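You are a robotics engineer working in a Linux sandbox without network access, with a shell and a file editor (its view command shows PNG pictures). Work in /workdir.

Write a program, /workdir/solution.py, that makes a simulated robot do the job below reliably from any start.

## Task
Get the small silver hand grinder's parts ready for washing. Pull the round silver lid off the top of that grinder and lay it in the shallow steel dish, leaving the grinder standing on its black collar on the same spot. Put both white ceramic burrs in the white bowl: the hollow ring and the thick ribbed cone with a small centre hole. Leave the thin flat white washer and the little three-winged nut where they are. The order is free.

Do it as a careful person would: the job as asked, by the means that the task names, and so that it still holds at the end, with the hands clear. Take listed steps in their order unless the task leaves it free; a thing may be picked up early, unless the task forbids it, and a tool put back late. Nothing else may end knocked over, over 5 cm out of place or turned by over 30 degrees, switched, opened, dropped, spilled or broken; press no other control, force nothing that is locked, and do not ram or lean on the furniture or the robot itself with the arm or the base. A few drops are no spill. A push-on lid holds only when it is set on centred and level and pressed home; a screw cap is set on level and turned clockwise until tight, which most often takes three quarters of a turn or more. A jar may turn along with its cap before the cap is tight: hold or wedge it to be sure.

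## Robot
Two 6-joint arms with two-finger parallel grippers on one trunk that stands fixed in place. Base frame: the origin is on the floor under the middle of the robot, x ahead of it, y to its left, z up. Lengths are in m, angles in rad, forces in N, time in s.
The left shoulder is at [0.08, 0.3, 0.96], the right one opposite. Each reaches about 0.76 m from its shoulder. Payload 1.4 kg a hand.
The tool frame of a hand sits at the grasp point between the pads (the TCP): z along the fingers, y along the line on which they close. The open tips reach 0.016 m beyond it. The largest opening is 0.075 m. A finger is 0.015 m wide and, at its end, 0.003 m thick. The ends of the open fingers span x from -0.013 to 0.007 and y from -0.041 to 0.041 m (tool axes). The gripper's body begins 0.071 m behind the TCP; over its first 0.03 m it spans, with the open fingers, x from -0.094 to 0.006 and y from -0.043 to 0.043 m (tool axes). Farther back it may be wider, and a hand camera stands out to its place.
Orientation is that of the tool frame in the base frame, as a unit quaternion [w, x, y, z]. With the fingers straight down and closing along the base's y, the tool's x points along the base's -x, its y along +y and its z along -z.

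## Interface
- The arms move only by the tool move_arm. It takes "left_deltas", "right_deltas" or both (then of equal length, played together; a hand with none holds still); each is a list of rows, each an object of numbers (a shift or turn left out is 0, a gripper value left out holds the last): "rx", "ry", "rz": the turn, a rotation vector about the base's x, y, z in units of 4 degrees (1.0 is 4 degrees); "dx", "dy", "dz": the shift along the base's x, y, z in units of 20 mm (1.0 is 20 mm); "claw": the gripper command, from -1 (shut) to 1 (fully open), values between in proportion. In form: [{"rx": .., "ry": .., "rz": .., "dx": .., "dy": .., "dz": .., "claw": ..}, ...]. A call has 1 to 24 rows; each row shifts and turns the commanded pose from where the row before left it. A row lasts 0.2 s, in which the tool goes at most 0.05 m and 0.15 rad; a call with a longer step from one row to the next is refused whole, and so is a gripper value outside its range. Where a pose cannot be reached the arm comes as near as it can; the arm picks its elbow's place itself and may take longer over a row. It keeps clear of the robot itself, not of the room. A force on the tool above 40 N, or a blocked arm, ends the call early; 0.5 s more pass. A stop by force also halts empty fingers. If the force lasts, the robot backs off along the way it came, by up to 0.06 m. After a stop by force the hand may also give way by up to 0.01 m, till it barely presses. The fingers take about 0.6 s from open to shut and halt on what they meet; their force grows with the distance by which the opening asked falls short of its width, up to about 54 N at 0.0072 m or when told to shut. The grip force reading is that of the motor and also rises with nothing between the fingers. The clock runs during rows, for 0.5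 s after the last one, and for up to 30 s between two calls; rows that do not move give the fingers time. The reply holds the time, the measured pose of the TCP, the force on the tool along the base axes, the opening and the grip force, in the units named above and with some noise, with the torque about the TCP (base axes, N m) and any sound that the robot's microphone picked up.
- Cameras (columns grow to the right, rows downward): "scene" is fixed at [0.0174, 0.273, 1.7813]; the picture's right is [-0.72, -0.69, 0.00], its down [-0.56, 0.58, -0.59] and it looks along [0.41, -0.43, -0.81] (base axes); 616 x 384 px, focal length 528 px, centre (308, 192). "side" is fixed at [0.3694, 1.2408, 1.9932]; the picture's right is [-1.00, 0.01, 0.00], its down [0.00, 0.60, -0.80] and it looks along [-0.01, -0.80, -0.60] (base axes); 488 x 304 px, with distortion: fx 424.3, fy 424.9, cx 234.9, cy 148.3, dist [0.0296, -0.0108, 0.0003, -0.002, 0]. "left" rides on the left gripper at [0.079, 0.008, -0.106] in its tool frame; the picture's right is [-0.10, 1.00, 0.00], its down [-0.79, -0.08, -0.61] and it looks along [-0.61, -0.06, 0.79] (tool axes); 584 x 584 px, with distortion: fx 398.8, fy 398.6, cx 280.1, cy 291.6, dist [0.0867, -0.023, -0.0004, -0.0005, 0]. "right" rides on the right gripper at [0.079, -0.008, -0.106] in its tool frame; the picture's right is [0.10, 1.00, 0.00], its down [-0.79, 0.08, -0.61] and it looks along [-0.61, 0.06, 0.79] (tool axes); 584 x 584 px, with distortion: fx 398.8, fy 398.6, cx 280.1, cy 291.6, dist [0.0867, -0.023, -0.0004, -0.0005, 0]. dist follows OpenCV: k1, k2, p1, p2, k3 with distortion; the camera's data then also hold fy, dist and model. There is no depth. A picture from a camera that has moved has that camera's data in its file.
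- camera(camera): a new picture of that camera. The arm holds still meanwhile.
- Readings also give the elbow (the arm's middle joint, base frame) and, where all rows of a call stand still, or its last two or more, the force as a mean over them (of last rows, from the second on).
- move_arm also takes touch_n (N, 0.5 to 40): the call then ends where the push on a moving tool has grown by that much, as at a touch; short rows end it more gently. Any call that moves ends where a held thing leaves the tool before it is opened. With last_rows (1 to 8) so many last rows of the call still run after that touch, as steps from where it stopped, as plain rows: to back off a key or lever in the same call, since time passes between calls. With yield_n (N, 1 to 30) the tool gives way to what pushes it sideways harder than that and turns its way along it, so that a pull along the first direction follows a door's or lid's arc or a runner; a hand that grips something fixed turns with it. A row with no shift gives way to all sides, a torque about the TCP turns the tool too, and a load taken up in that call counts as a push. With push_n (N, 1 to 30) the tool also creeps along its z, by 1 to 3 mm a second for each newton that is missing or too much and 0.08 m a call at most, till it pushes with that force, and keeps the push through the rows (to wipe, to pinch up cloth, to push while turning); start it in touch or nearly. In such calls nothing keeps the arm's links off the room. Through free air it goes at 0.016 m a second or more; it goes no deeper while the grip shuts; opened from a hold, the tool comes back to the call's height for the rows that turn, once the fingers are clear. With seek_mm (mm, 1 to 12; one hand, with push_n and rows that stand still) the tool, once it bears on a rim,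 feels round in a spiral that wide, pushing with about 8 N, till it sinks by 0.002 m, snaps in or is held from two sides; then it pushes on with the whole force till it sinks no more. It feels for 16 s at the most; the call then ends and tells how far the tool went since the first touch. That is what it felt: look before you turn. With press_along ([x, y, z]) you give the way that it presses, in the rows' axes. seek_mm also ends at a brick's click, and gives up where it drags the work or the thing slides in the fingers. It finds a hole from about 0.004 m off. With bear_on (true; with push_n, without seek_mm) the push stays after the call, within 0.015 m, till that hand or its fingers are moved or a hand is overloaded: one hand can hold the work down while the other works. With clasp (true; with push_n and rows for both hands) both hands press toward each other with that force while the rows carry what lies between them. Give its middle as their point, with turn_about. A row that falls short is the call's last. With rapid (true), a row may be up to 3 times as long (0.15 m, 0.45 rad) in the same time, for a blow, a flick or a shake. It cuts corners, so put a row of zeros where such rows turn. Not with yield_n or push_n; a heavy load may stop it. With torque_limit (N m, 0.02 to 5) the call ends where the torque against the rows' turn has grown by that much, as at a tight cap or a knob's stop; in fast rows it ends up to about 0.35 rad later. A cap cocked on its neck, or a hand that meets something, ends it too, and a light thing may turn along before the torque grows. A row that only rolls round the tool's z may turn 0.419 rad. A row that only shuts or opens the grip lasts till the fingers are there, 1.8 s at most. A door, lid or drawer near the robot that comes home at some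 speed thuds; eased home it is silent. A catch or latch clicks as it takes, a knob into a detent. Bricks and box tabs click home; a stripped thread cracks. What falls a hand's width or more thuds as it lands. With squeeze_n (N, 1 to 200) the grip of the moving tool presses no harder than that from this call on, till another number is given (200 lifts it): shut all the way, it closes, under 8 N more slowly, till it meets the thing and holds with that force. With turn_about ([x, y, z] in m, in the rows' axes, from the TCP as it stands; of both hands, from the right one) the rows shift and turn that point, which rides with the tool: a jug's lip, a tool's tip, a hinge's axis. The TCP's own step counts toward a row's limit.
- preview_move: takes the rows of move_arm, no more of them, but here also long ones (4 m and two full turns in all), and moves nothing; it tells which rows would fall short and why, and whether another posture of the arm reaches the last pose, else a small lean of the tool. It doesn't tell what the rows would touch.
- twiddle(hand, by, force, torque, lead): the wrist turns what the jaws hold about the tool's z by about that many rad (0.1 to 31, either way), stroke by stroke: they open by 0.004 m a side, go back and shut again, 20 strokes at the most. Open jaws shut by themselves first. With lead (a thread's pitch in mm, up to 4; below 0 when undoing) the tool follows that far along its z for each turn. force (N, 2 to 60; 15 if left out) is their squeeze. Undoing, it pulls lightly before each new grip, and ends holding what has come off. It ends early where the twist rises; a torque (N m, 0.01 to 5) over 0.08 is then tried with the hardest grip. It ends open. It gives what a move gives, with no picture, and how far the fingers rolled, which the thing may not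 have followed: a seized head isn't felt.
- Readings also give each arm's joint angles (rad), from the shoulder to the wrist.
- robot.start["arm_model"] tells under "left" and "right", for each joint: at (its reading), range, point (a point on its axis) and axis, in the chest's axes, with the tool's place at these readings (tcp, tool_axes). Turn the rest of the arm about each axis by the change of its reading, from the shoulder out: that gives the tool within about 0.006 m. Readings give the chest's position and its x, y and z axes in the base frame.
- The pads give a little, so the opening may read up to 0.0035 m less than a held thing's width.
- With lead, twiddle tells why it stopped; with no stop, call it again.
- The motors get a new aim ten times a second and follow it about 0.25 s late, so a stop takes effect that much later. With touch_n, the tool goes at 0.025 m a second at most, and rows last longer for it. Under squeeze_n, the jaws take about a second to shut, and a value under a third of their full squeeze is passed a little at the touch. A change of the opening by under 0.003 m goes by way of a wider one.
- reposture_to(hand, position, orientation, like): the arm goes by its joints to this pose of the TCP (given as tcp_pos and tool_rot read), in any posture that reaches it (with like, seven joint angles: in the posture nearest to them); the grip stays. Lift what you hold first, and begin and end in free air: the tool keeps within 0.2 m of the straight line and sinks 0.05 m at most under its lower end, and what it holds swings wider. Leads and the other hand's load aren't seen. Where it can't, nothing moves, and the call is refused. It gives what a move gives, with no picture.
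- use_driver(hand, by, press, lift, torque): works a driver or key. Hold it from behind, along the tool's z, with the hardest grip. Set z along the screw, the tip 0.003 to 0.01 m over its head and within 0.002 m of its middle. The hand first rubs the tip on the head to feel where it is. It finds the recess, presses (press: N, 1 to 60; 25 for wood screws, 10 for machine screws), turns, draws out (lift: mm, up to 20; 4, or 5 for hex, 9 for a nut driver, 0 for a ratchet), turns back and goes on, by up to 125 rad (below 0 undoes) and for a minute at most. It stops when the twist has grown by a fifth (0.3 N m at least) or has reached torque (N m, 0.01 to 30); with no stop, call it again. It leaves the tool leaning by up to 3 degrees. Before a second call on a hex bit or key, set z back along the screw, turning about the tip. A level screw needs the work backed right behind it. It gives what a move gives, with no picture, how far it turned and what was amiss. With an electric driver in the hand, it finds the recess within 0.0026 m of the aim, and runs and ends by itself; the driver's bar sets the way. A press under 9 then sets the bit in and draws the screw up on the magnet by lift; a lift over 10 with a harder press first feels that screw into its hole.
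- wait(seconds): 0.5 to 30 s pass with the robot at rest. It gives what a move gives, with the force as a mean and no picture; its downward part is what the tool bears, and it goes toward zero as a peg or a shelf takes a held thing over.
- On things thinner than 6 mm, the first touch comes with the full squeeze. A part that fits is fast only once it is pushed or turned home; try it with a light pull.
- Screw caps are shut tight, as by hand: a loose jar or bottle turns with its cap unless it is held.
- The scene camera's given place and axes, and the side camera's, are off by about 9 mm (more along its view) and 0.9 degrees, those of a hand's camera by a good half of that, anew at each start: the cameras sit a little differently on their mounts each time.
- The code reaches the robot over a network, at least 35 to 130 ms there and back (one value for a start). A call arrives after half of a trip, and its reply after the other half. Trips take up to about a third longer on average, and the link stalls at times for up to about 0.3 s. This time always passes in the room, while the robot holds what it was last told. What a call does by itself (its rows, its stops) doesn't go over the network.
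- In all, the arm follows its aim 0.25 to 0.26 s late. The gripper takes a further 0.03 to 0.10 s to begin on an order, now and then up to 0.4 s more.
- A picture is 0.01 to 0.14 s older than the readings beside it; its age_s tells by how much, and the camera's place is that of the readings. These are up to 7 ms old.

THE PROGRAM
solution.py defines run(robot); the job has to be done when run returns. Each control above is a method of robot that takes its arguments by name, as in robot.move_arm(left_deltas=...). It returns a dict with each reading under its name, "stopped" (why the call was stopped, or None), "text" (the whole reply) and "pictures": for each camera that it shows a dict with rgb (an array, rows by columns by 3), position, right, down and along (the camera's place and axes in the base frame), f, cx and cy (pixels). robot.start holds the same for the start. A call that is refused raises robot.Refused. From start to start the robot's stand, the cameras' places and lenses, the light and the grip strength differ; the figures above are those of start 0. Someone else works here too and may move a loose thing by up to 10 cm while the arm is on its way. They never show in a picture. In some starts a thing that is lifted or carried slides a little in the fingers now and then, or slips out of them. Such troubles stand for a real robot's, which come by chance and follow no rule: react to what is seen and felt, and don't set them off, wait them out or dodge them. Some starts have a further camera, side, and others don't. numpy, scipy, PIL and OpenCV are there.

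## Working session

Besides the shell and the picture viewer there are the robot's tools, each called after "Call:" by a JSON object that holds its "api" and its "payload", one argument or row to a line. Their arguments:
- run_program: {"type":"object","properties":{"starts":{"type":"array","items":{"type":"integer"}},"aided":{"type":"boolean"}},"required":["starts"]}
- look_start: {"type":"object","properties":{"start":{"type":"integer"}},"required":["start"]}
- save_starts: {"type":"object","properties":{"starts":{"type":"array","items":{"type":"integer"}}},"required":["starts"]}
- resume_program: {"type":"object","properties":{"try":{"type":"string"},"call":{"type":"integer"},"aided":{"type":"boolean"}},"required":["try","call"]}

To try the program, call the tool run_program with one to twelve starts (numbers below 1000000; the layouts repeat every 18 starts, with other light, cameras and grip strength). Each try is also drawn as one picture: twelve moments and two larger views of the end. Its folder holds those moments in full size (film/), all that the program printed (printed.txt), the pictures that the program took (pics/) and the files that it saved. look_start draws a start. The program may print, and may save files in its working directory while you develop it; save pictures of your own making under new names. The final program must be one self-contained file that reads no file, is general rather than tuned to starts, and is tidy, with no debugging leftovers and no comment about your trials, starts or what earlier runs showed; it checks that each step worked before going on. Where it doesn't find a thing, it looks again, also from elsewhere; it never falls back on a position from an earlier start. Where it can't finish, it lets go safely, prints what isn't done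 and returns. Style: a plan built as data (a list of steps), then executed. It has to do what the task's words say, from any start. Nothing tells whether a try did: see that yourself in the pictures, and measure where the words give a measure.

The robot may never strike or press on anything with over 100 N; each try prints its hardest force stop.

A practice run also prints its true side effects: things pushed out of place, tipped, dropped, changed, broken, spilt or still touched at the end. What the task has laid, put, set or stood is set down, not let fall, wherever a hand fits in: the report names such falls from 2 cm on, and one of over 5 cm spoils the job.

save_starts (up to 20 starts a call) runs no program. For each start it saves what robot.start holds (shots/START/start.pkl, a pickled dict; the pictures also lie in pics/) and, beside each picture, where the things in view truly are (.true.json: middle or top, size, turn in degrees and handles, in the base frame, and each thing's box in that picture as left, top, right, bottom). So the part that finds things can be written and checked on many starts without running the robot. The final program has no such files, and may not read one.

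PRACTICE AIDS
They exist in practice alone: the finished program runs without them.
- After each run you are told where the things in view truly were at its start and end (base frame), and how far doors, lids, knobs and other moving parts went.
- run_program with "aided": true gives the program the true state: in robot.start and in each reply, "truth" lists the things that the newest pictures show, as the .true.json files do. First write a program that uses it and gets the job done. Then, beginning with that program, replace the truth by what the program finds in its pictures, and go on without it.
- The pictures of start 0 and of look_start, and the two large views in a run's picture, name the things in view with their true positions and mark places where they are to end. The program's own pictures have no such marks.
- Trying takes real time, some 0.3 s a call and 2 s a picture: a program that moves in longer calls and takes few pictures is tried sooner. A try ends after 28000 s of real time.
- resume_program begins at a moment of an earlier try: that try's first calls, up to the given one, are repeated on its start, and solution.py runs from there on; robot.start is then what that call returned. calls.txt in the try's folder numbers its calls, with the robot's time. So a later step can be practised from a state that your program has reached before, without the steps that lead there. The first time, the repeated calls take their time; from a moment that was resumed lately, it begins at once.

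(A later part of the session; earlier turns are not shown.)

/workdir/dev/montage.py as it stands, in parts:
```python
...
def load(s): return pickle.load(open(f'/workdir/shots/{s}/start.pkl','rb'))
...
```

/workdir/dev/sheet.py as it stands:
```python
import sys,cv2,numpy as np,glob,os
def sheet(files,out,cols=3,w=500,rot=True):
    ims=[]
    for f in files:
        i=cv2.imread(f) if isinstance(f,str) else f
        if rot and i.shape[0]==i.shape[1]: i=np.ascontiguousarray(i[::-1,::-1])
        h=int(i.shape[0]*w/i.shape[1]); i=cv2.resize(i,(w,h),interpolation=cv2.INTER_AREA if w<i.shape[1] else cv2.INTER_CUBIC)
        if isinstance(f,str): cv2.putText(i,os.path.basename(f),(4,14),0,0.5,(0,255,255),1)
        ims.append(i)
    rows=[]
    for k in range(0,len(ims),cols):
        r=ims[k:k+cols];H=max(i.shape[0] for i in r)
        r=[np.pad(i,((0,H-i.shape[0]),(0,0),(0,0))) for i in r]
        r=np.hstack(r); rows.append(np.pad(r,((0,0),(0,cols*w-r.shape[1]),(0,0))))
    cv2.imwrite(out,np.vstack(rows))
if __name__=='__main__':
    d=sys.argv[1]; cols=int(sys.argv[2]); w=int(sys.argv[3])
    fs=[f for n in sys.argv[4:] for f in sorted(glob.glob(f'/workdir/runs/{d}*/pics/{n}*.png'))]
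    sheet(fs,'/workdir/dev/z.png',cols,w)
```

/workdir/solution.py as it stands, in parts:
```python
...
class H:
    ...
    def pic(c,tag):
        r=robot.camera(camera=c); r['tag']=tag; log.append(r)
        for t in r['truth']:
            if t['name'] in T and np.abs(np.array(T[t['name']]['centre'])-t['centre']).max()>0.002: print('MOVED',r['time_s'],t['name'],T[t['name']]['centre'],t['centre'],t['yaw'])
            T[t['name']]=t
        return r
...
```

Call:
{"api": "run_program", "payload": {
  "starts": [0,1,2,3,4,5,6,7,8,10,11,13],
  "aided": true
}}

```text
start 0: the program ran to its end; ended at 45 s after 52 calls; force stops 0; side effects: none; picture: runs/003_start0/film.png
truly, at the start (base frame, m): small coffee grinder middle [0.53, -0.07, 0.961], turned 90.0 degrees; small grinder cone burr middle [0.54, 0.05, 0.908], turned 90.0 degrees; white cupping bowl middle [0.43, 0.03, 0.929], turned 90.0 degrees; small grinder ring burr middle [0.5, 0.13, 0.907], turned 90.0 degrees; dark roast jar lid middle [0.4, -0.64, 0.996], turned 90.0 degrees; dark roast jar middle [0.4, -0.64, 0.947], turned 90.0 degrees; small grinder catch cup middle [0.415, -0.296, 0.926], turned 90.0 degrees; plunger middle [0.449, 0.605, 1.023], turned 110.0 degrees; coffee press middle [0.44, 0.63, 0.986], turned 110.0 degrees; light roast jar lid middle [0.44, -0.75, 0.996], turned 90.0 degrees; steel parts dish middle [0.46, -0.19, 0.912], turned 90.0 degrees; light roast jar middle [0.44, -0.75, 0.947], turned 90.0 degrees; small grinder lid middle [0.53, -0.07, 1.0], turned 90.0 degrees
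truly, at the end (base frame, m): small coffee grinder middle [0.53, -0.07, 0.961], turned 90.0 degrees; small grinder cone burr middle [0.54, 0.05, 0.908], turned 90.0 degrees; white cupping bowl middle [0.43, 0.03, 0.929], turned 90.0 degrees; small grinder ring burr middle [0.5, 0.13, 0.907], turned 90.0 degrees; small grinder catch cup middle [0.415, -0.296, 0.926], turned 90.0 degrees; steel parts dish middle [0.46, -0.19, 0.912], turned 90.0 degrees; small grinder lid middle [0.53, -0.07, 1.0], turned 90.0 degrees; plunger middle [0.449, 0.605, 1.023], turned 110.0 degrees; dark roast jar lid middle [0.4, -0.64, 0.996], turned 90.0 degrees; coffee press middle [0.44, 0.63, 0.986], turned 110.0 degrees; dark roast jar middle [0.4, -0.64, 0.947], turned 90.0 degrees; small grinder crank knob middle [0.748, -0.169, 0.923], turned to -0.0 degrees (shut 0.0, open 360.0)
truly, parts that move: small grinder crank knob turns from 0 (shut) to 360 (open) degrees: -0 at the start, -0 to -0 on the way, -0 at the end; tall grinder crank knob turns from 0 (shut) to 360 (open) degrees: 0 at the start, 0 to 0 on the way, 0 at the end
up left t 1.0 p [0.3043 0.3022 1.0502] err [ 1.3 -0.2  0.2] [ 0.2  0.4 -0.2] F [4.8, 0.2, 4.7] w 0.075 0.0 None []
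up right t 2.0 p [ 0.2385 -0.4619  1.0504] err [0.2 0.3 0.4] [0.  0.4 0. ] F [3.7, -1.6, 3.2] w 0.075 0.1 None []

start 1: the program crashed; ended at 24 s after 27 calls; force stops 0; side effects: none; picture: runs/003_start1/film.png
truly, at the start (base frame, m): small coffee grinder middle [0.63, -0.07, 0.961], turned 90.0 degrees; small grinder cone burr middle [0.64, 0.05, 0.908], turned 90.0 degrees; white cupping bowl middle [0.53, 0.03, 0.929], turned 90.0 degrees; small grinder ring burr middle [0.6, 0.13, 0.907], turned 90.0 degrees; small grinder catch cup middle [0.515, -0.296, 0.926], turned 90.0 degrees; steel parts dish middle [0.56, -0.19, 0.912], turned 90.0 degrees; dark roast jar middle [0.5, -0.64, 0.947], turned 90.0 degrees; coffee press middle [0.54, 0.63, 0.986], turned 110.0 degrees; dark roast jar lid middle [0.5, -0.64, 0.996], turned 90.0 degrees; small grinder lid middle [0.63, -0.07, 1.0], turned 90.0 degrees; plunger middle [0.549, 0.605, 1.023], turned 110.0 degrees
truly, at the end (base frame, m): small coffee grinder middle [0.63, -0.07, 0.961], turned 90.0 degrees; small grinder cone burr middle [0.64, 0.05, 0.908], turned 90.0 degrees; white cupping bowl middle [0.53, 0.03, 0.929], turned 90.0 degrees; small grinder ring burr middle [0.621, 0.116, 0.908], turned 92.0 degrees; small grinder lid middle [0.63, -0.07, 1.0], turned 90.0 degrees; small grinder click washer middle [0.775, 0.008, 0.902], turned 105.0 degrees; small grinder catch cup middle [0.515, -0.296, 0.926], turned 90.0 degrees; small grinder adjustment nut middle [0.805, -0.012, 0.903], turned 130.0 degrees; steel parts dish middle [0.56, -0.19, 0.912], turned 90.0 degrees; steel dosing cup middle [0.9, 0.32, 0.93], turned 90.0 degrees; small grinder crank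 handle middle [0.867, -0.121, 0.902], turned -112.0 degrees; small grinder crank knob middle [0.848, -0.169, 0.923], turned to -0.0 degrees (shut 0.0, open 360.0)
truly, parts that move: small grinder crank knob turns from 0 (shut) to 360 (open) degrees: -0 at the start, -0 to -0 on the way, -0 at the end
up left t 1.8 p [0.309  0.3007 1.0461] err [ 1.6  0.5 -3.9] [-0.1  0.6 -0. ] F [-3.8, 0.0, -4.7] w 0.075 0.1 None []
up right t 3.9 p [ 0.3062 -0.3006  1.0466] err [-0.3 -0.2 -3.4] [-0.2  0.7  0.1] F [-2.0, 1.4, -4.1] w 0.075 0.1 None []
Traceback (most recent call last):
  File "solution.py", line 64, in run
    near(L,'ring burr',0.05,0.10,'ring_far');near(L,'ring burr',0.015,0.04,'ring')
                                             ~~~~^^^^^^^^^^^^^^^^^^^^^^^^^^^^^^^^^
  File "solution.py", line 54, in near
    h.go([h.p[0],h.p[1],max(h.p[2],1.07)]); h.go([q[0],q[1],max(q[2],1.07)],tool(yaw,pitch)); h.go(q); pic(h.n,tag)
                                                                                                       ~~~^^^^^^^^^
  File "solution.py", line 42, in pic
    if t['name'] in T and np.abs(np.array(T[t['name']]['centre'])-t['centre']).max()>0.002: print('MOVED',r['time_s'],t['name'],T[t['name']]['centre'],t['centre'],t['yaw'])
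                                                                                                          ~^^^^^^^^^^
KeyError: 'time_s'

start 2: the program ran to its end; ended at 47 s after 52 calls; force stops 0; side effects: none; picture: runs/003_start2/film.png
truly, at the start (base frame, m): small coffee grinder middle [0.58, -0.07, 0.961], turned 90.0 degrees; small grinder cone burr middle [0.59, 0.05, 0.908], turned 90.0 degrees; white cupping bowl middle [0.48, 0.03, 0.929], turned 90.0 degrees; small grinder ring burr middle [0.55, 0.13, 0.907], turned 90.0 degrees; small grinder catch cup middle [0.465, -0.296, 0.926], turned 90.0 degrees; steel parts dish middle [0.51, -0.19, 0.912], turned 90.0 degrees; small grinder lid middle [0.58, -0.07, 1.0], turned 90.0 degrees; coffee press middle [0.49, 0.63, 0.986], turned 110.0 degrees; dark roast jar lid middle [0.45, -0.64, 0.996], turned 90.0 degrees; plunger middle [0.499, 0.605, 1.023], turned 110.0 degrees
truly, at the end (base frame, m): small coffee grinder middle [0.58, -0.07, 0.961], turned 90.0 degrees; small grinder cone burr middle [0.59, 0.05, 0.908], turned 90.0 degrees; white cupping bowl middle [0.48, 0.03, 0.929], turned 90.0 degrees; small grinder ring burr middle [0.55, 0.13, 0.907], turned 90.0 degrees; small grinder catch cup middle [0.465, -0.296, 0.926], turned 90.0 degrees; steel parts dish middle [0.51, -0.19, 0.912], turned 90.0 degrees; small grinder lid middle [0.58, -0.07, 1.0], turned 90.0 degrees; plunger middle [0.499, 0.605, 1.023], turned 110.0 degrees; dark roast jar lid middle [0.45, -0.64, 0.996], turned 90.0 degrees; dark roast jar middle [0.45, -0.64, 0.947], turned 90.0 degrees
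truly, parts that move: small grinder crank knob turns from 0 (shut) to 360 (open) degrees: -0 at the start, -0 to -0 on the way, -0 at the end
up left t 1.8 p [0.3054 0.2975 1.045 ] err [ 0.8 -0.1 -5. ] [-0.3  0.7 -0.1] F [-0.8, 0.9, -2.7] w 0.0749 0.0 None []
up right t 3.5 p [ 0.3068 -0.2992  1.0462] err [ 0.2 -1.  -3.8] [0.5 0.4 0. ] F [-1.9, 0.1, -4.3] w 0.0749 0.1 None []

start 3: the program ran to its end; ended at 47 s after 52 calls; force stops 0; side effects: none; picture: runs/003_start3/film.png
truly, at the start (base frame, m): small coffee grinder middle [0.53, -0.07, 0.961], turned 90.0 degrees; small grinder cone burr middle [0.54, 0.05, 0.908], turned 90.0 degrees; white cupping bowl middle [0.43, 0.03, 0.929], turned 90.0 degrees; small grinder ring burr middle [0.5, 0.13, 0.907], turned 90.0 degrees; dark roast jar lid middle [0.4, -0.64, 0.996], turned 90.0 degrees; dark roast jar middle [0.4, -0.64, 0.947], turned 90.0 degrees; small grinder catch cup middle [0.415, -0.296, 0.926], turned 90.0 degrees; plunger middle [0.449, 0.605, 1.023], turned 110.0 degrees; coffee press middle [0.44, 0.63, 0.986], turned 110.0 degrees; light roast jar lid middle [0.44, -0.75, 0.996], turned 90.0 degrees; light roast jar middle [0.44, -0.75, 0.947], turned 90.0 degrees; steel parts dish middle [0.46, -0.19, 0.912], turned 90.0 degrees; small grinder lid middle [0.53, -0.07, 1.0], turned 90.0 degrees
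truly, at the end (base frame, m): small coffee grinder middle [0.53, -0.07, 0.961], turned 90.0 degrees; small grinder cone burr middle [0.54, 0.05, 0.908], turned 90.0 degrees; white cupping bowl middle [0.43, 0.03, 0.929], turned 90.0 degrees; small grinder ring burr middle [0.5, 0.13, 0.907], turned 90.0 degrees; small grinder catch cup middle [0.415, -0.296, 0.926], turned 90.0 degrees; steel parts dish middle [0.46, -0.19, 0.912], turned 90.0 degrees; small grinder lid middle [0.53, -0.07, 1.0], turned 90.0 degrees; plunger middle [0.449, 0.605, 1.023], turned 110.0 degrees; dark roast jar lid middle [0.4, -0.64, 0.996], turned 90.0 degrees; coffee press middle [0.44, 0.63, 0.986], turned 110.0 degrees; dark roast jar middle [0.4, -0.64, 0.947], turned 90.0 degrees; small grinder crank knob middle [0.748, -0.169, 0.923], turned to -0.0 degrees (shut 0.0, open 360.0)
truly, parts that move: small grinder crank knob turns from 0 (shut) to 360 (open) degrees: -0 at the start, -0 to -0 on the way, -0 at the end; tall grinder crank knob turns from 0 (shut) to 360 (open) degrees: 0 at the start, 0 to 0 on the way, 0 at the end
up left t 1.0 p [0.3065 0.3013 1.0505] err [ 1.3 -0.5  0.5] [ 0.4  0.2 -0.1] F [6.2, 0.0, 4.0] w 0.0749 0.0 None []
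up right t 2.0 p [ 0.2389 -0.4616  1.0499] err [ 1.  -0.1 -0.1] [0.1 0.6 0. ] F [2.2, -2.2, 2.1] w 0.0749 0.1 None []

start 4: the program ran to its end; ended at 48 s after 52 calls; force stops 0; side effects: none; picture: runs/003_start4/film.png
truly, at the start (base frame, m): small coffee grinder middle [0.63, -0.07, 0.961], turned 90.0 degrees; small grinder cone burr middle [0.64, 0.05, 0.908], turned 90.0 degrees; white cupping bowl middle [0.53, 0.03, 0.929], turned 90.0 degrees; small grinder ring burr middle [0.6, 0.13, 0.907], turned 90.0 degrees; small grinder catch cup middle [0.515, -0.296, 0.926], turned 90.0 degrees; steel parts dish middle [0.56, -0.19, 0.912], turned 90.0 degrees; dark roast jar middle [0.5, -0.64, 0.947], turned 90.0 degrees; coffee press middle [0.54, 0.63, 0.986], turned 110.0 degrees; dark roast jar lid middle [0.5, -0.64, 0.996], turned 90.0 degrees; small grinder lid middle [0.63, -0.07, 1.0], turned 90.0 degrees; plunger middle [0.549, 0.605, 1.023], turned 110.0 degrees
truly, at the end (base frame, m): small coffee grinder middle [0.63, -0.07, 0.961], turned 90.0 degrees; small grinder cone burr middle [0.64, 0.05, 0.908], turned 90.0 degrees; white cupping bowl middle [0.53, 0.03, 0.929], turned 90.0 degrees; small grinder ring burr middle [0.6, 0.13, 0.907], turned 90.0 degrees; small grinder catch cup middle [0.515, -0.296, 0.926], turned 90.0 degrees; steel parts dish middle [0.56, -0.19, 0.912], turned 90.0 degrees; small grinder lid middle [0.63, -0.07, 1.0], turned 90.0 degrees; plunger middle [0.549, 0.605, 1.023], turned 110.0 degrees; dark roast jar lid middle [0.5, -0.64, 0.996], turned 90.0 degrees
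truly, parts that move: small grinder crank knob turns from 0 (shut) to 360 (open) degrees: -0 at the start, -0 to -0 on the way, -0 at the end
up left t 1.8 p [0.3062 0.299  1.0476] err [ 1.1 -0.9 -2.4] [ 0.   0.6 -0.3] F [-2.2, -1.5, -2.8] w 0.0751 0.0 None []
up right t 3.5 p [ 0.3059 -0.299   1.0474] err [-0.5 -0.2 -2.6] [0.1 0.6 0. ] F [-0.7, -0.3, -2.1] w 0.0751 0.1 None []

start 5: the program ran to its end; ended at 47 s after 52 calls; force stops 0; side effects: none; picture: runs/003_start5/film.png
truly, at the start (base frame, m): small coffee grinder middle [0.58, -0.07, 0.961], turned 90.0 degrees; small grinder cone burr middle [0.59, 0.05, 0.908], turned 90.0 degrees; white cupping bowl middle [0.48, 0.03, 0.929], turned 90.0 degrees; small grinder ring burr middle [0.55, 0.13, 0.907], turned 90.0 degrees; small grinder catch cup middle [0.465, -0.296, 0.926], turned 90.0 degrees; steel parts dish middle [0.51, -0.19, 0.912], turned 90.0 degrees; small grinder lid middle [0.58, -0.07, 1.0], turned 90.0 degrees; dark roast jar middle [0.45, -0.64, 0.947], turned 90.0 degrees; coffee press middle [0.49, 0.63, 0.986], turned 110.0 degrees; dark roast jar lid middle [0.45, -0.64, 0.996], turned 90.0 degrees; plunger middle [0.499, 0.605, 1.023], turned 110.0 degrees
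truly, at the end (base frame, m): small coffee grinder middle [0.58, -0.07, 0.961], turned 90.0 degrees; small grinder cone burr middle [0.59, 0.05, 0.908], turned 90.0 degrees; white cupping bowl middle [0.48, 0.03, 0.929], turned 90.0 degrees; small grinder ring burr middle [0.55, 0.13, 0.907], turned 90.0 degrees; small grinder catch cup middle [0.465, -0.296, 0.926], turned 90.0 degrees; steel parts dish middle [0.51, -0.19, 0.912], turned 90.0 degrees; small grinder lid middle [0.58, -0.07, 1.0], turned 90.0 degrees; dark roast jar lid middle [0.45, -0.64, 0.996], turned 90.0 degrees; coffee press middle [0.49, 0.63, 0.986], turned 110.0 degrees
truly, parts that move: small grinder crank knob turns from 0 (shut) to 360 (open) degrees: -0 at the start, -0 to -0 on the way, -0 at the end
up left t 1.8 p [0.3065 0.2979 1.0451] err [ 0.4  0.3 -4.9] [-0.3  0.8 -0.4] F [-1.8, -0.5, -3.2] w 0.0751 0.1 None []
up right t 3.5 p [ 0.3059 -0.299   1.0463] err [-0.4 -1.4 -3.7] [0.2 0.8 0.2] F [-2.0, -0.1, -3.3] w 0.0751 0.1 None []

start 6: the program crashed; ended at 22 s after 27 calls; force stops 0; side effects: none; picture: runs/003_start6/film.png
truly, at the start (base frame, m): small coffee grinder middle [0.53, -0.07, 0.961], turned 90.0 degrees; small grinder cone burr middle [0.54, 0.05, 0.908], turned 90.0 degrees; white cupping bowl middle [0.43, 0.03, 0.929], turned 90.0 degrees; small grinder ring burr middle [0.5, 0.13, 0.907], turned 90.0 degrees; dark roast jar lid middle [0.4, -0.64, 0.996], turned 90.0 degrees; dark roast jar middle [0.4, -0.64, 0.947], turned 90.0 degrees; small grinder catch cup middle [0.415, -0.296, 0.926], turned 90.0 degrees; coffee press middle [0.44, 0.63, 0.986], turned 110.0 degrees; light roast jar lid middle [0.44, -0.75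, 0.996], turned 90.0 degrees; light roast jar middle [0.44, -0.75, 0.947], turned 90.0 degrees; steel parts dish middle [0.46, -0.19, 0.912], turned 90.0 degrees; small grinder lid middle [0.53, -0.07, 1.0], turned 90.0 degrees
truly, at the end (base frame, m): small coffee grinder middle [0.53, -0.07, 0.961], turned 90.0 degrees; small grinder cone burr middle [0.54, 0.05, 0.908], turned 90.0 degrees; white cupping bowl middle [0.43, 0.03, 0.929], turned 90.0 degrees; small grinder ring burr middle [0.519, 0.127, 0.908], turned 92.0 degrees; small grinder catch cup middle [0.415, -0.296, 0.926], turned 90.0 degrees; steel parts dish middle [0.46, -0.19, 0.912], turned 90.0 degrees; small grinder lid middle [0.53, -0.07, 1.0], turned 90.0 degrees; small grinder click washer middle [0.675, 0.008, 0.902], turned 105.0 degrees; small grinder adjustment nut middle [0.705, -0.012, 0.903], turned 130.0 degrees; steel dosing cup middle [0.8, 0.32, 0.93], turned 90.0 degrees; dark roast jar lid middle [0.4, -0.64, 0.996], turned 90.0 degrees; small grinder crank handle middle [0.767, -0.121, 0.902], turned -112.0 degrees; small grinder crank knob middle [0.748, -0.169, 0.923], turned to -0.0 degrees (shut 0.0, open 360.0); dark roast jar middle [0.4, -0.64, 0.947], turned 90.0 degrees
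truly, parts that move: small grinder crank knob turns from 0 (shut) to 360 (open) degrees: -0 at the start, -0 to -0 on the way, -0 at the end
up left t 1.0 p [0.3065 0.2999 1.0488] err [ 0.8  0.5 -1.2] [-0.1  0.5 -0.1] F [3.7, 1.3, 2.7] w 0.0749 0.1 None []
up right t 2.0 p [ 0.2377 -0.4601  1.0493] err [ 0.1  1.1 -0.7] [ 0.   0.6 -0.2] F [2.4, -2.2, 2.4] w 0.0749 0.1 None []
Traceback (most recent call last):
  File "solution.py", line 64, in run
    near(L,'ring burr',0.05,0.10,'ring_far');near(L,'ring burr',0.015,0.04,'ring')
                                             ~~~~^^^^^^^^^^^^^^^^^^^^^^^^^^^^^^^^^
  File "solution.py", line 54, in near
    h.go([h.p[0],h.p[1],max(h.p[2],1.07)]); h.go([q[0],q[1],max(q[2],1.07)],tool(yaw,pitch)); h.go(q); pic(h.n,tag)
                                                                                                       ~~~^^^^^^^^^
  File "solution.py", line 42, in pic
    if t['name'] in T and np.abs(np.array(T[t['name']]['centre'])-t['centre']).max()>0.002: print('MOVED',r['time_s'],t['name'],T[t['name']]['centre'],t['centre'],t['yaw'])
                                                                                                          ~^^^^^^^^^^
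KeyError: 'time_s'

start 7: the program ran to its end; ended at 52 s after 52 calls; force stops 0; side effects: none; picture: runs/003_start7/film.png
truly, at the start (base frame, m): small coffee grinder middle [0.63, -0.07, 0.961], turned 90.0 degrees; small grinder cone burr middle [0.64, 0.05, 0.908], turned 90.0 degrees; white cupping bowl middle [0.53, 0.03, 0.929], turned 90.0 degrees; small grinder ring burr middle [0.6, 0.13, 0.907], turned 90.0 degrees; small grinder catch cup middle [0.515, -0.296, 0.926], turned 90.0 degrees; steel parts dish middle [0.56, -0.19, 0.912], turned 90.0 degrees; dark roast jar middle [0.5, -0.64, 0.947], turned 90.0 degrees; coffee press middle [0.54, 0.63, 0.986], turned 110.0 degrees; dark roast jar lid middle [0.5, -0.64, 0.996], turned 90.0 degrees; small grinder lid middle [0.63, -0.07, 1.0], turned 90.0 degrees; plunger middle [0.549, 0.605, 1.023], turned 110.0 degrees
truly, at the end (base frame, m): small coffee grinder middle [0.63, -0.07, 0.961], turned 90.0 degrees; small grinder cone burr middle [0.64, 0.05, 0.908], turned 90.0 degrees; white cupping bowl middle [0.53, 0.03, 0.929], turned 90.0 degrees; small grinder ring burr middle [0.6, 0.13, 0.907], turned 90.0 degrees; small grinder catch cup middle [0.515, -0.296, 0.926], turned 90.0 degrees; steel parts dish middle [0.56, -0.19, 0.912], turned 90.0 degrees; small grinder lid middle [0.63, -0.07, 1.0], turned 90.0 degrees; plunger middle [0.549, 0.605, 1.023], turned 110.0 degrees; dark roast jar lid middle [0.5, -0.64, 0.996], turned 90.0 degrees
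truly, parts that move: small grinder crank knob turns from 0 (shut) to 360 (open) degrees: -0 at the start, -0 to -0 on the way, -0 at the end; tall grinder crank knob turns from 0 (shut) to 360 (open) degrees: 0 at the start, 0 to 0 on the way, 0 at the end
up left t 1.8 p [0.3069 0.2981 1.0476] err [-0.3 -0.3 -2.4] [-0.1  0.9 -0.4] F [0.3, 0.6, -3.1] w 0.075 0.0 None []
up right t 3.7 p [ 0.3066 -0.2991  1.045 ] err [-0.8  0.9 -5. ] [0.1 0.8 0.4] F [-2.5, -1.0, -5.4] w 0.075 0.1 None []

start 8: the program crashed; ended at 23 s after 27 calls; force stops 0; side effects: none; picture: runs/003_start8/film.png
truly, at the start (base frame, m): small coffee grinder middle [0.58, -0.07, 0.961], turned 90.0 degrees; small grinder cone burr middle [0.59, 0.05, 0.908], turned 90.0 degrees; white cupping bowl middle [0.48, 0.03, 0.929], turned 90.0 degrees; small grinder ring burr middle [0.55, 0.13, 0.907], turned 90.0 degrees; small grinder catch cup middle [0.465, -0.296, 0.926], turned 90.0 degrees; steel parts dish middle [0.51, -0.19, 0.912], turned 90.0 degrees; small grinder lid middle [0.58, -0.07, 1.0], turned 90.0 degrees; dark roast jar middle [0.45, -0.64, 0.947], turned 90.0 degrees; coffee press middle [0.49, 0.63, 0.986], turned 110.0 degrees; dark roast jar lid middle [0.45, -0.64, 0.996], turned 90.0 degrees; plunger middle [0.499, 0.605, 1.023], turned 110.0 degrees
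truly, at the end (base frame, m): small coffee grinder middle [0.58, -0.07, 0.961], turned 90.0 degrees; small grinder cone burr middle [0.59, 0.05, 0.908], turned 90.0 degrees; white cupping bowl middle [0.48, 0.03, 0.929], turned 90.0 degrees; small grinder ring burr middle [0.606, 0.12, 0.907], turned 90.0 degrees; small grinder catch cup middle [0.465, -0.296, 0.926], turned 90.0 degrees; small grinder lid middle [0.58, -0.07, 1.0], turned 90.0 degrees; steel parts dish middle [0.51, -0.19, 0.912], turned 90.0 degrees; small grinder click washer middle [0.725, 0.008, 0.902], turned 105.0 degrees; small grinder adjustment nut middle [0.755, -0.012, 0.903], turned 130.0 degrees; steel dosing cup middle [0.85, 0.32, 0.93], turned 90.0 degrees; dark roast jar lid middle [0.45, -0.64, 0.996], turned 90.0 degrees; small grinder crank handle middle [0.817, -0.121, 0.902], turned -112.0 degrees; small grinder crank knob middle [0.798, -0.169, 0.923], turned to -0.0 degrees (shut 0.0, open 360.0); dark roast jar middle [0.45, -0.64, 0.947], turned 90.0 degrees
truly, parts that move: small grinder crank knob turns from 0 (shut) to 360 (open) degrees: -0 at the start, -0 to -0 on the way, -0 at the end
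up left t 1.8 p [0.3018 0.299  1.0477] err [ 0.  -0.6 -2.3] [ 0.1  0.4 -0.1] F [-0.7, -1.4, -3.2] w 0.0751 0.1 None []
up right t 3.6 p [ 0.3058 -0.2983  1.0469] err [-0.7 -0.5 -3.1] [0.1 0.8 0.1] F [-1.5, 0.3, -3.1] w 0.0751 0.0 None []
Traceback (most recent call last):
  File "solution.py", line 64, in run
    near(L,'ring burr',0.05,0.10,'ring_far');near(L,'ring burr',0.015,0.04,'ring')
                                             ~~~~^^^^^^^^^^^^^^^^^^^^^^^^^^^^^^^^^
  File "solution.py", line 54, in near
    h.go([h.p[0],h.p[1],max(h.p[2],1.07)]); h.go([q[0],q[1],max(q[2],1.07)],tool(yaw,pitch)); h.go(q); pic(h.n,tag)
                                                                                                       ~~~^^^^^^^^^
  File "solution.py", line 42, in pic
    if t['name'] in T and np.abs(np.array(T[t['name']]['centre'])-t['centre']).max()>0.002: print('MOVED',r['time_s'],t['name'],T[t['name']]['centre'],t['centre'],t['yaw'])
                                                                                                          ~^^^^^^^^^^
KeyError: 'time_s'

start 10: the program ran to its end; ended at 52 s after 52 calls; force stops 0; side effects: none; picture: runs/003_start10/film.png
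truly, at the start (base frame, m): small coffee grinder middle [0.58, -0.07, 0.961], turned 90.0 degrees; small grinder cone burr middle [0.59, 0.05, 0.908], turned 90.0 degrees; white cupping bowl middle [0.48, 0.03, 0.929], turned 90.0 degrees; small grinder ring burr middle [0.55, 0.13, 0.907], turned 90.0 degrees; small grinder catch cup middle [0.465, -0.296, 0.926], turned 90.0 degrees; steel parts dish middle [0.51, -0.19, 0.912], turned 90.0 degrees; dark roast jar middle [0.45, -0.64, 0.947], turned 90.0 degrees; small grinder lid middle [0.58, -0.07, 1.0], turned 90.0 degrees; coffee press middle [0.49, 0.63, 0.986], turned 110.0 degrees; dark roast jar lid middle [0.45, -0.64, 0.996], turned 90.0 degrees; plunger middle [0.499, 0.605, 1.023], turned 110.0 degrees
truly, at the end (base frame, m): small coffee grinder middle [0.58, -0.07, 0.961], turned 90.0 degrees; small grinder cone burr middle [0.59, 0.05, 0.908], turned 90.0 degrees; white cupping bowl middle [0.48, 0.03, 0.929], turned 90.0 degrees; small grinder ring burr middle [0.55, 0.13, 0.907], turned 90.0 degrees; small grinder catch cup middle [0.465, -0.296, 0.926], turned 90.0 degrees; steel parts dish middle [0.51, -0.19, 0.912], turned 90.0 degrees; small grinder lid middle [0.58, -0.07, 1.0], turned 90.0 degrees; plunger middle [0.499, 0.605, 1.023], turned 110.0 degrees; dark roast jar lid middle [0.45, -0.64, 0.996], turned 90.0 degrees; coffee press middle [0.49, 0.63, 0.986], turned 110.0 degrees
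truly, parts that move: small grinder crank knob turns from 0 (shut) to 360 (open) degrees: -0 at the start, -0 to -0 on the way, -0 at the end
up left t 1.8 p [0.3065 0.3025 1.0474] err [ 0.6  1.1 -2.6] [0.1 0.2 0.1] F [1.4, -1.4, -0.5] w 0.0749 0.0 None []
up right t 3.7 p [ 0.3065 -0.2995  1.0469] err [ 0.5  0.1 -3.1] [-0.   0.4  0.1] F [-2.5, 0.1, -3.6] w 0.0749 0.0 None []

start 11: the program ran to its end; ended at 49 s after 52 calls; force stops 0; side effects: none; picture: runs/003_start11/film.png
truly, at the start (base frame, m): small coffee grinder middle [0.63, -0.07, 0.961], turned 90.0 degrees; small grinder cone burr middle [0.64, 0.05, 0.908], turned 90.0 degrees; white cupping bowl middle [0.53, 0.03, 0.929], turned 90.0 degrees; small grinder ring burr middle [0.6, 0.13, 0.907], turned 90.0 degrees; small grinder catch cup middle [0.515, -0.296, 0.926], turned 90.0 degrees; steel parts dish middle [0.56, -0.19, 0.912], turned 90.0 degrees; dark roast jar middle [0.5, -0.64, 0.947], turned 90.0 degrees; coffee press middle [0.54, 0.63, 0.986], turned 110.0 degrees; dark roast jar lid middle [0.5, -0.64, 0.996], turned 90.0 degrees; small grinder lid middle [0.63, -0.07, 1.0], turned 90.0 degrees
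truly, at the end (base frame, m): small coffee grinder middle [0.63, -0.07, 0.961], turned 90.0 degrees; small grinder cone burr middle [0.64, 0.05, 0.908], turned 90.0 degrees; white cupping bowl middle [0.53, 0.03, 0.929], turned 90.0 degrees; small grinder ring burr middle [0.6, 0.13, 0.907], turned 90.0 degrees; small grinder catch cup middle [0.515, -0.296, 0.926], turned 90.0 degrees; steel parts dish middle [0.56, -0.19, 0.912], turned 90.0 degrees; small grinder lid middle [0.63, -0.07, 1.0], turned 90.0 degrees; dark roast jar lid middle [0.5, -0.64, 0.996], turned 90.0 degrees
truly, parts that move: small grinder crank knob turns from 0 (shut) to 360 (open) degrees: -0 at the start, -0 to -0 on the way, -0 at the end
up left t 1.8 p [0.3103 0.2982 1.0456] err [ 2.2 -0.1 -4.4] [ 0.   0.6 -0.2] F [0.3, -0.5, -2.6] w 0.075 0.1 None []
up right t 3.5 p [ 0.3071 -0.3003  1.0459] err [ 0.8  0.  -4.1] [-0.2  0.6 -0. ] F [-3.7, 0.4, -3.0] w 0.075 0.1 None []

start 13: the program ran to its end; ended at 50 s after 52 calls; force stops 0; side effects: none; picture: runs/003_start13/film.png
truly, at the start (base frame, m): small coffee grinder middle [0.63, -0.07, 0.961], turned 90.0 degrees; small grinder cone burr middle [0.64, 0.05, 0.908], turned 90.0 degrees; white cupping bowl middle [0.53, 0.03, 0.929], turned 90.0 degrees; small grinder ring burr middle [0.6, 0.13, 0.907], turned 90.0 degrees; small grinder catch cup middle [0.515, -0.296, 0.926], turned 90.0 degrees; steel parts dish middle [0.56, -0.19, 0.912], turned 90.0 degrees; dark roast jar middle [0.5, -0.64, 0.947], turned 90.0 degrees; coffee press middle [0.54, 0.63, 0.986], turned 110.0 degrees; dark roast jar lid middle [0.5, -0.64, 0.996], turned 90.0 degrees; small grinder lid middle [0.63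, -0.07, 1.0], turned 90.0 degrees; plunger middle [0.549, 0.605, 1.023], turned 110.0 degrees
truly, at the end (base frame, m): small coffee grinder middle [0.63, -0.07, 0.961], turned 90.0 degrees; small grinder cone burr middle [0.64, 0.05, 0.908], turned 90.0 degrees; white cupping bowl middle [0.53, 0.03, 0.929], turned 90.0 degrees; small grinder ring burr middle [0.6, 0.13, 0.907], turned 90.0 degrees; small grinder catch cup middle [0.515, -0.296, 0.926], turned 90.0 degrees; steel parts dish middle [0.56, -0.19, 0.912], turned 90.0 degrees; small grinder lid middle [0.63, -0.07, 1.0], turned 90.0 degrees; plunger middle [0.549, 0.605, 1.023], turned 110.0 degrees; dark roast jar lid middle [0.5, -0.64, 0.996], turned 90.0 degrees
truly, parts that move: small grinder crank knob turns from 0 (shut) to 360 (open) degrees: -0 at the start, -0 to -0 on the way, -0 at the end
up left t 1.8 p [0.3099 0.3018 1.0465] err [ 2.   0.9 -3.5] [-0.1  0.5 -0. ] F [3.0, -0.8, 1.2] w 0.075 0.0 None []
up right t 3.6 p [ 0.3066 -0.3003  1.0484] err [ 0.5 -0.3 -1.6] [-0.1  0.5  0.2] F [-1.7, 0.3, -3.5] w 0.075 0.1 None []
```

```bash
cd /workdir; cat > dev/tri.py <<'E'
import sys; sys.path.insert(0,'/workdir/dev')
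from base import *
K=np.array([[398.8,0,280.1],[0,398.6,291.6],[0,0,1]]);D=np.array([0.0867,-0.023,-0.0004,-0.0005,0])
C=np.array([0.079,0.0075,-0.105]);al=np.array([-0.609,-0.060,0.791]);ri=np.array([-0.098,0.995,0]);R=np.c_[ri,np.cross(al,ri),al]
def ray(x,y):
    u=583-((x+.5)/2.5-.5);v=583-((y+.5)/2.5-.5)
    n=cv2.undistortPoints(np.array([[[u,v]]]),K,D)[0,0]; d=R@np.r_[n,1]; return d/np.linalg.norm(d)
pts={'A tip in':((504,868),(641,856),1),'A tip out':((485,868),(622,856),1),'A outer kink':((386,752),(557,743),1),'A pad kink':((509,795),(641,787),1),'A line end':((277,447),(517,435),1),'A front top':((206,336),(474,324),1),'A kink2':((52,505),(295,492),1),
'B tip in':((1046,813),(919,826),-1),'B tip out':((1066,813),(936,826),-1),'B outer kink':((1160,690),(1015,695),-1),'B pad kink':((1026,750),(902,765),-1),'B line end':((1283,375),(1066,392),-1),'B top front':((1350,275),(1110,296),-1),'A block corner':((762,135),(1037,117),1)}
for n,(a,b,s) in pts.items():
    d1,d2=ray(*a),ray(*b)
    o1=C-[0,s*0.0375,0];o2=C-[0,s*0.01905,0]
    t=np.linalg.lstsq(np.c_[d1,-d2],o2-o1,rcond=None)[0]
    p=(o1+t[0]*d1+o2+t[1]*d2)/2
    print(n,np.round(p*[1,s,1]*1e3,1),np.round(1e3*np.linalg.norm(o1+t[0]*d1-o2-t[1]*d2),2))
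E
python3 dev/tri.py; python3 - <<'E'
import pickle
l=pickle.load(open('/workdir/runs/003_start0/log.pkl','rb'));print(l[0].keys(),[ (r['tag'],list(r['pictures'])) for r in l])
E
python3 dev/sheet.py 003_start4 3 500 0{39,40,41,42,43,44,45,46,47,48,49,50,51,52,53,54,55,56,57,58}; ls runs/003_start4/pics | grep png | tr '\n' ' '
```

```text
A tip in [ 7.6 -2.5 14.1] 0.02
A tip out [ 7.1  0.2 14.4] 0.03
A outer kink [  9.7   4.2 -15.8] 0.47
A pad kink [-2.9 -2.9 12.4] 0.4
A line end [  9.1   1.  -55.3] 0.09
A front top [  9.1   2.2 -64.7] 0.22
A kink2 [  8.8  19.9 -50.6] 0.18
B tip in [ 4.8  3.9 16.7] 0.4
B tip out [ 6.6  5.6 14. ] 0.36
B outer kink [ 1.8 13.7 -7.1] 0.79
B pad kink [-4.1  2.8 13.6] 0.76
B line end [  6.8   6.8 -54.6] 0.01
B top front [  7.7   7.6 -63.4] 0.15
A block corner [  6.8 -37.4 -75.6] 0.15
dict_keys(['stopped', 'text', 'taken', 'truth', 'pictures', 'tag']) [('survey', ['left']), ('survey', ['left']), ('survey', ['left']), ('survey', ['right']), ('survey', ['right']), ('survey', ['right']), ('survey', ['scene']), ('ring_far', ['left']), ('ring', ['left']), ('cone', ['left']), ('bowl', ['left']), ('lid', ['left']), ('other', ['right']), ('dish', ['right']), ('lid', ['right']), ('other', ['left']), ('end', ['scene'])]
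000_left.png 000_right.png 000_scene.png 000_side.png 007_left.png 009_left.png 011_left.png 015_right.png 017_right.png 019_right.png 021_scene.png 025_left.png 030_left.png 035_left.png 039_left.png 044_left.png 045_right.png 051_right.png 056_right.png 057_left.png 059_scene.png 
```

View /workdir/dev/z.png

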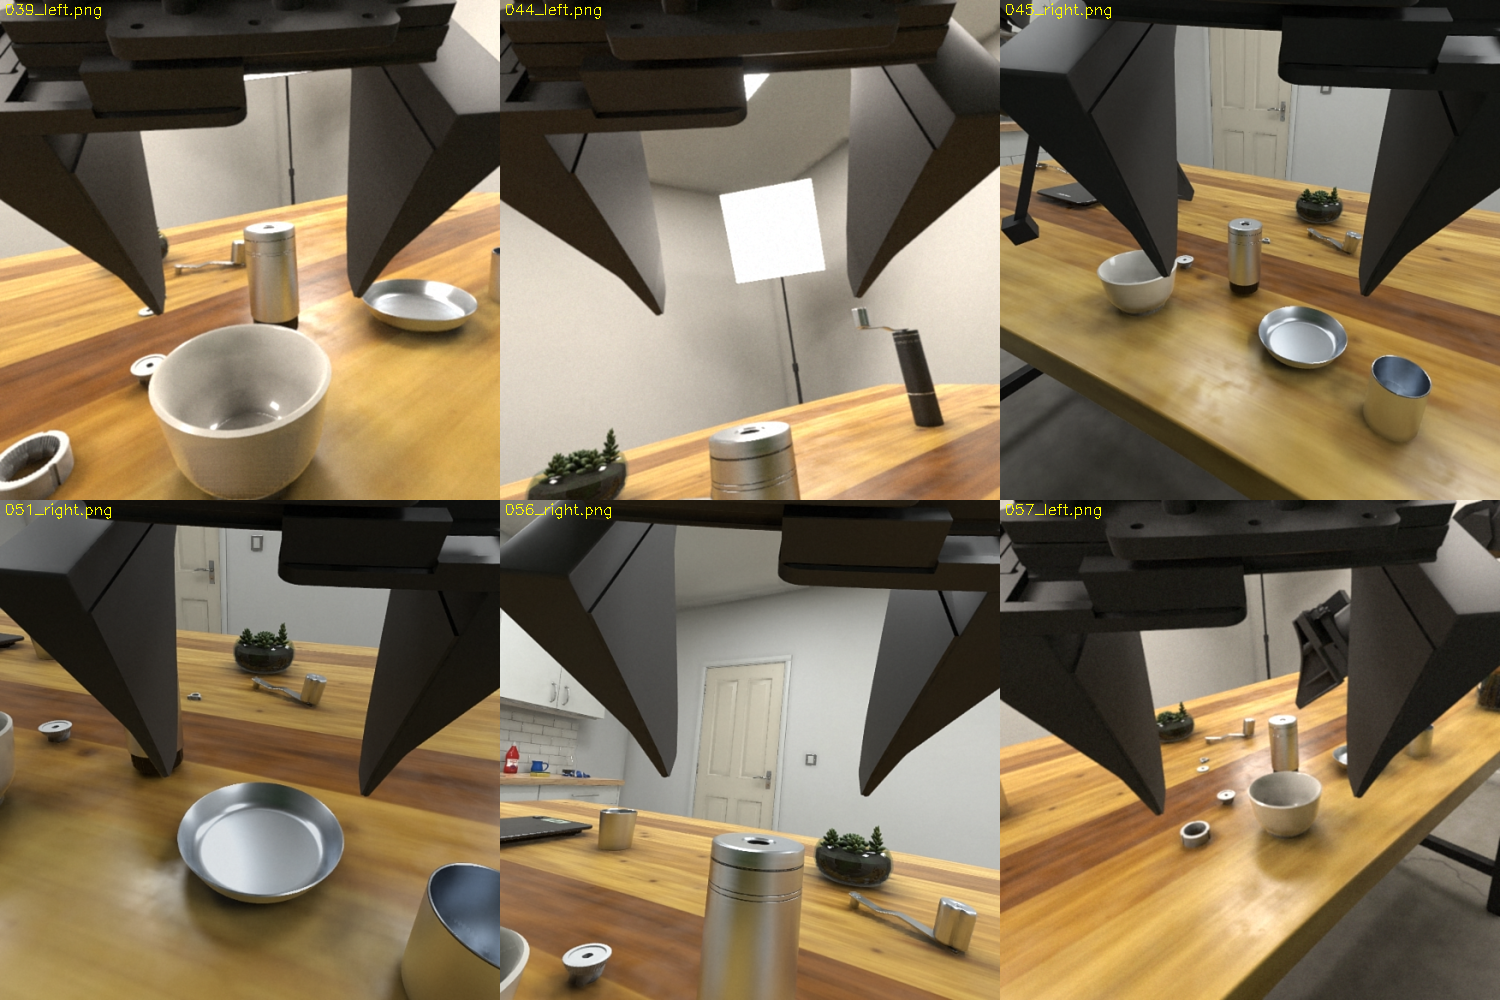

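```bash
cd /workdir; cat > dev/vis0.py <<'E'
import sys; sys.path.insert(0,'/workdir/dev')
from base import *
import glob
from scipy.optimize import least_squares
from scipy.ndimage import map_coordinates
def rv(v): return Rot.from_rotvec(v).as_matrix()
MOUNT={}
for h,s in (('left',1),('right',-1)):
    al=np.array([-0.609,-0.060*s,0.791]);al/=np.linalg.norm(al);ri=np.array([-0.098*s,0.995,0]);ri-=al*(al@ri);ri/=np.linalg.norm(ri)
    MOUNT[h]=(np.array([0.079,0.008*s,-0.106]),np.c_[ri,np.cross(al,ri),al])
class View:
    def __init__(s,pic):
        s.rgb=pic['rgb'];s.p=np.array(pic['position'],float);s.R=Rot.from_matrix(np.c_[pic['right'],pic['down'],pic['along']]).as_matrix()
        s.f=np.array([pic['f'],pic.get('fy',pic['f'])]);s.c=np.array([pic['cx'],pic['cy']])-0.5;s.dist=np.array(pic.get('dist',np.zeros(5)),float)
        im=cv2.GaussianBlur(s.rgb.astype(np.float32),(0,0),0.8)
        Y=im.mean(2);ch=np.dstack([Y,im[...,0]-im[...,2]])
        n=(cv2.GaussianBlur(Y,(0,0),5)+25)[...,None]
        gx=cv2.Sobel(ch,-1,1,0,scale=1/8)/n;gy=cv2.Sobel(ch,-1,0,1,scale=1/8)/n
        s.J=np.dstack([(gx*gx).sum(2),(gx*gy).sum(2),(gy*gy).sum(2)])
    def px(s,P):
        xy=P[...,:2]/np.maximum(P[...,2:],1e-3); r2=np.minimum((xy**2).sum(-1,keepdims=True),2)
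        k1,k2,p1,p2,_=s.dist;x,y=xy[...,:1],xy[...,1:]
        xy=xy*(1+k1*r2+k2*r2*r2)+np.concatenate([2*p1*x*y+p2*(r2+2*x*x),p1*(r2+2*y*y)+2*p2*x*y],-1)
        return xy*s.f+s.c
    def strength(s,uv,n):
        sh=uv.shape[:-1]
        J=np.stack([map_coordinates(s.J[...,k],[uv[...,1].ravel(),uv[...,0].ravel()],order=1) for k in range(3)],-1).reshape(*sh,3)
        a=J[...,0]*n[...,0]**2+2*J[...,1]*n[...,0]*n[...,1]+J[...,2]*n[...,1]**2
        return np.sqrt(np.maximum(a,0))-np.sqrt(np.maximum(J[...,0]+J[...,2]-a,0))
    def snap(s,uv,n,w):
        t=np.arange(-w,w+.01,0.5); e=s.strength(uv[:,None]+t[:,None]*n[:,None],n[:,None])
        pk=(e[:,1:-1]>=e[:,:-2])&(e[:,1:-1]>e[:,2:])
        sc=np.where(pk,np.minimum(e[:,1:-1],0.12)*np.exp(-(t[1:-1]/w)**2),0)
        k=sc.argmax(1)+1;i=np.arange(len(k));a,b,c=e[i,k-1],e[i,k],e[i,k+1]
        off=t[k]+0.25*(a-c)/np.minimum(a-2*b+c,-1e-9)
        wt=np.clip(b/0.05,0,1)*(sc.max(1)>0.008)
        return np.where(wt>0,off,0),wt
def logs(pat='003'):
    for f in sorted(glob.glob(f'/workdir/runs/{pat}*/log.pkl')):
        yield f.split('/')[-2],pickle.load(open(f,'rb'))
def normals(a,b):
    t=b-a;t/=np.linalg.norm(t,axis=-1,keepdims=True)+1e-12;return np.stack([t[...,1],-t[...,0]],-1)
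E
cat > dev/fingerfit.py <<'E'
from vis0 import *
V=np.array([[6.2,0.3,15],[-3.5,0,13],[-30,0,-35],[6.5,2.6,14.5],[6,8.5,-12],[7,22,-48],[7.5,4,-55]])*1e-3
SEG=[(0,1,4),(1,2,14),(3,4,8),(4,5,10)]
def pts(V,w):
    P=[];T=[]
    for s in (1,-1):
        W=V*[1,s,1]+[0,s*w/2,0]
        for a,b,n in SEG:
            u=np.linspace(0.15,0.85,n)[:,None];P.append(W[a]+u*(W[b]-W[a]));T.append(np.tile((W[b]-W[a])/np.linalg.norm(W[b]-W[a]),(n,1)))
    return np.vstack(P),np.vstack(T)
def cam(h,x): p,R=MOUNT[h]; return p+x[:3],R@rv(x[3:])
def proj(v,h,x,V,w):
    p,R=cam(h,x);P,T=pts(V,w);a=v.px((P-p)@R);return a,normals(a,v.px((P+1e-4*T-p)@R))
data=[]
for name,l in logs():
    for h,k in (('left',0),('right',3)):
        data.append((name,h,[(View(l[k+i]['pictures'][h]),w) for i,w in enumerate((0.075,0.0378))]))
X=[]
for name,h,vs in data:
    best=(-1,None);g=np.arange(-0.014,0.0141,0.001)
    G=np.stack(np.meshgrid(g,g,g),-1).reshape(-1,3);sc=0
    for v,w in vs:
        p,R=MOUNT[h];P,T=pts(V,w);a,n=proj(v,h,np.zeros(6),V,w)
        sc=sc+np.clip(v.strength(v.px((P[None]-p-G[:,None])@R),n[None]),0,0.06).mean(1)
    X.append(np.r_[G[sc.argmax()],0,0,0])
X=np.array(X);V0=V.copy()
for it,wd in enumerate((8,6,4,3,2,2)):
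    obs=[]
    for (name,h,vs),x in zip(data,X):
        o=[]
        for v,w in vs:
            a,n=proj(v,h,x,V,w);off,wt=v.snap(a,n,wd);o.append((a+off[:,None]*n,n,wt))
        obs.append(o)
    def res(z):
        Vv=z[:V.size].reshape(-1,3);Xx=z[V.size:].reshape(-1,6);r=[]
        for (name,h,vs),x,o in zip(data,Xx,obs):
            for (v,w),(q,n,wt) in zip(vs,o): 
                a,n2=proj(v,h,x,Vv,w);r.append(((a-q)*n2).sum(1)*wt/0.3)
        return np.r_[np.concatenate(r),(Xx/[.004,.004,.004,.008,.008,.008]).ravel(),((Vv-V0)/0.003).ravel()]
    s=least_squares(res,np.r_[V.ravel(),X.ravel()],loss='soft_l1',x_scale=1e-3,max_nfev=6)
    V=s.x[:V.size].reshape(-1,3);X=s.x[V.size:].reshape(-1,6);print(it,np.median(np.abs(s.fun))*0.3,np.mean(np.abs(s.fun)<3))
print(V*1e3)
for (name,h,vs),x in zip(data,X): print(name,h,np.round(x[:3]*1e3,1),np.round(np.degrees(x[3:]),2))
pickle.dump({(n,h):cam(h,x) for (n,h,_),x in zip(data,X)},open('mounts.pkl','wb'))
ims=[]
for (name,h,vs),x in list(zip(data,X))[:4]:
    v,w=vs[1];im=cv2.resize((255*(v.rgb/255)**0.6).astype(np.uint8)[...,::-1],None,fx=2,fy=2);a,n=proj(v,h,x,V,w)
    for u in a: cv2.circle(im,tuple(np.round((u+.5)*2-.5).astype(int)),1,(0,0,255),-1)
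    ims.append(im[420:900,240:940])
cv2.imwrite('z.png',np.vstack([np.hstack(ims[:2]),np.hstack(ims[2:])]))
E
cd dev; time python3 fingerfit.py
```

```text
0 0.567673241329626 0.6736493936052922
1 0.39072892182015734 0.794928335170893
2 0.28681823380173677 0.8871738331495773
3 0.2725599623353634 0.9125321572951121
4 0.18185551961533905 0.9485483278206541
5 0.16676891084927473 0.9617787578096288
[[  6.381    0.6279  13.9289]
 [ -5.7605  -0.1045   9.2516]
 [-40.1615   1.8737 -28.729 ]
 [  8.1111   2.4773  14.5432]
 [  8.4438   7.569  -15.5383]
 [  8.4984  21.2781 -48.2445]
 [  7.5      4.     -55.    ]]
003_start0 left [ 3.6 -1.4  1.9] [-0.1   0.07  0.05]
003_start0 right [ 2.9  4.8 -1. ] [ 0.13 -0.06 -0.32]
003_start10 left [ 2.6  0.9 -0.4] [-0.01 -0.09  0.25]
003_start10 right [ 2.6 -1.7 -8.9] [-0.06 -0.11 -0.39]
003_start11 left [ 3.8 -2.1 -0.9] [ 0.22 -0.13 -0.33]
003_start11 right [-4.  -4.  -0.1] [-0.16 -0.07  0.2 ]
003_start13 left [ 1.7  3.5 -5.2] [-0.14  0.11 -0.02]
003_start13 right [-0.8 -1.5  1.3] [ 0.04  0.03 -0.  ]
003_start2 left [ 0.1 -0.8 -7.3] [ 0.02  0.23 -0.  ]
003_start2 right [-4.7 -5.   0.4] [ 0.16  0.28 -0.14]
003_start3 left [ 1.2  5.8 -4.4] [-0.16 -0.03 -0.42]
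003_start3 right [ 2.4  1.4 -1.6] [ 0.11 -0.03 -0.02]
003_start4 left [-6.  -2.1 -2.2] [0.1  0.27 0.1 ]
003_start4 right [-0.   2.4  3.1] [-0.03 -0.06 -0.61]
003_start5 left [ 2.1 -3.5  2.8] [ 0.12 -0.05  0.16]
003_start5 right [ 7.1 -2.7 -1. ] [-0.1  -0.18 -0.24]
003_start7 left [-5.1  1.3  3.4] [-0.1  -0.25 -0.44]
003_start7 right [  4.6   1.2 -12.6] [0.01 0.27 0.63]
real	0m53.707s
user	0m51.740s
sys	0m2.573s
```

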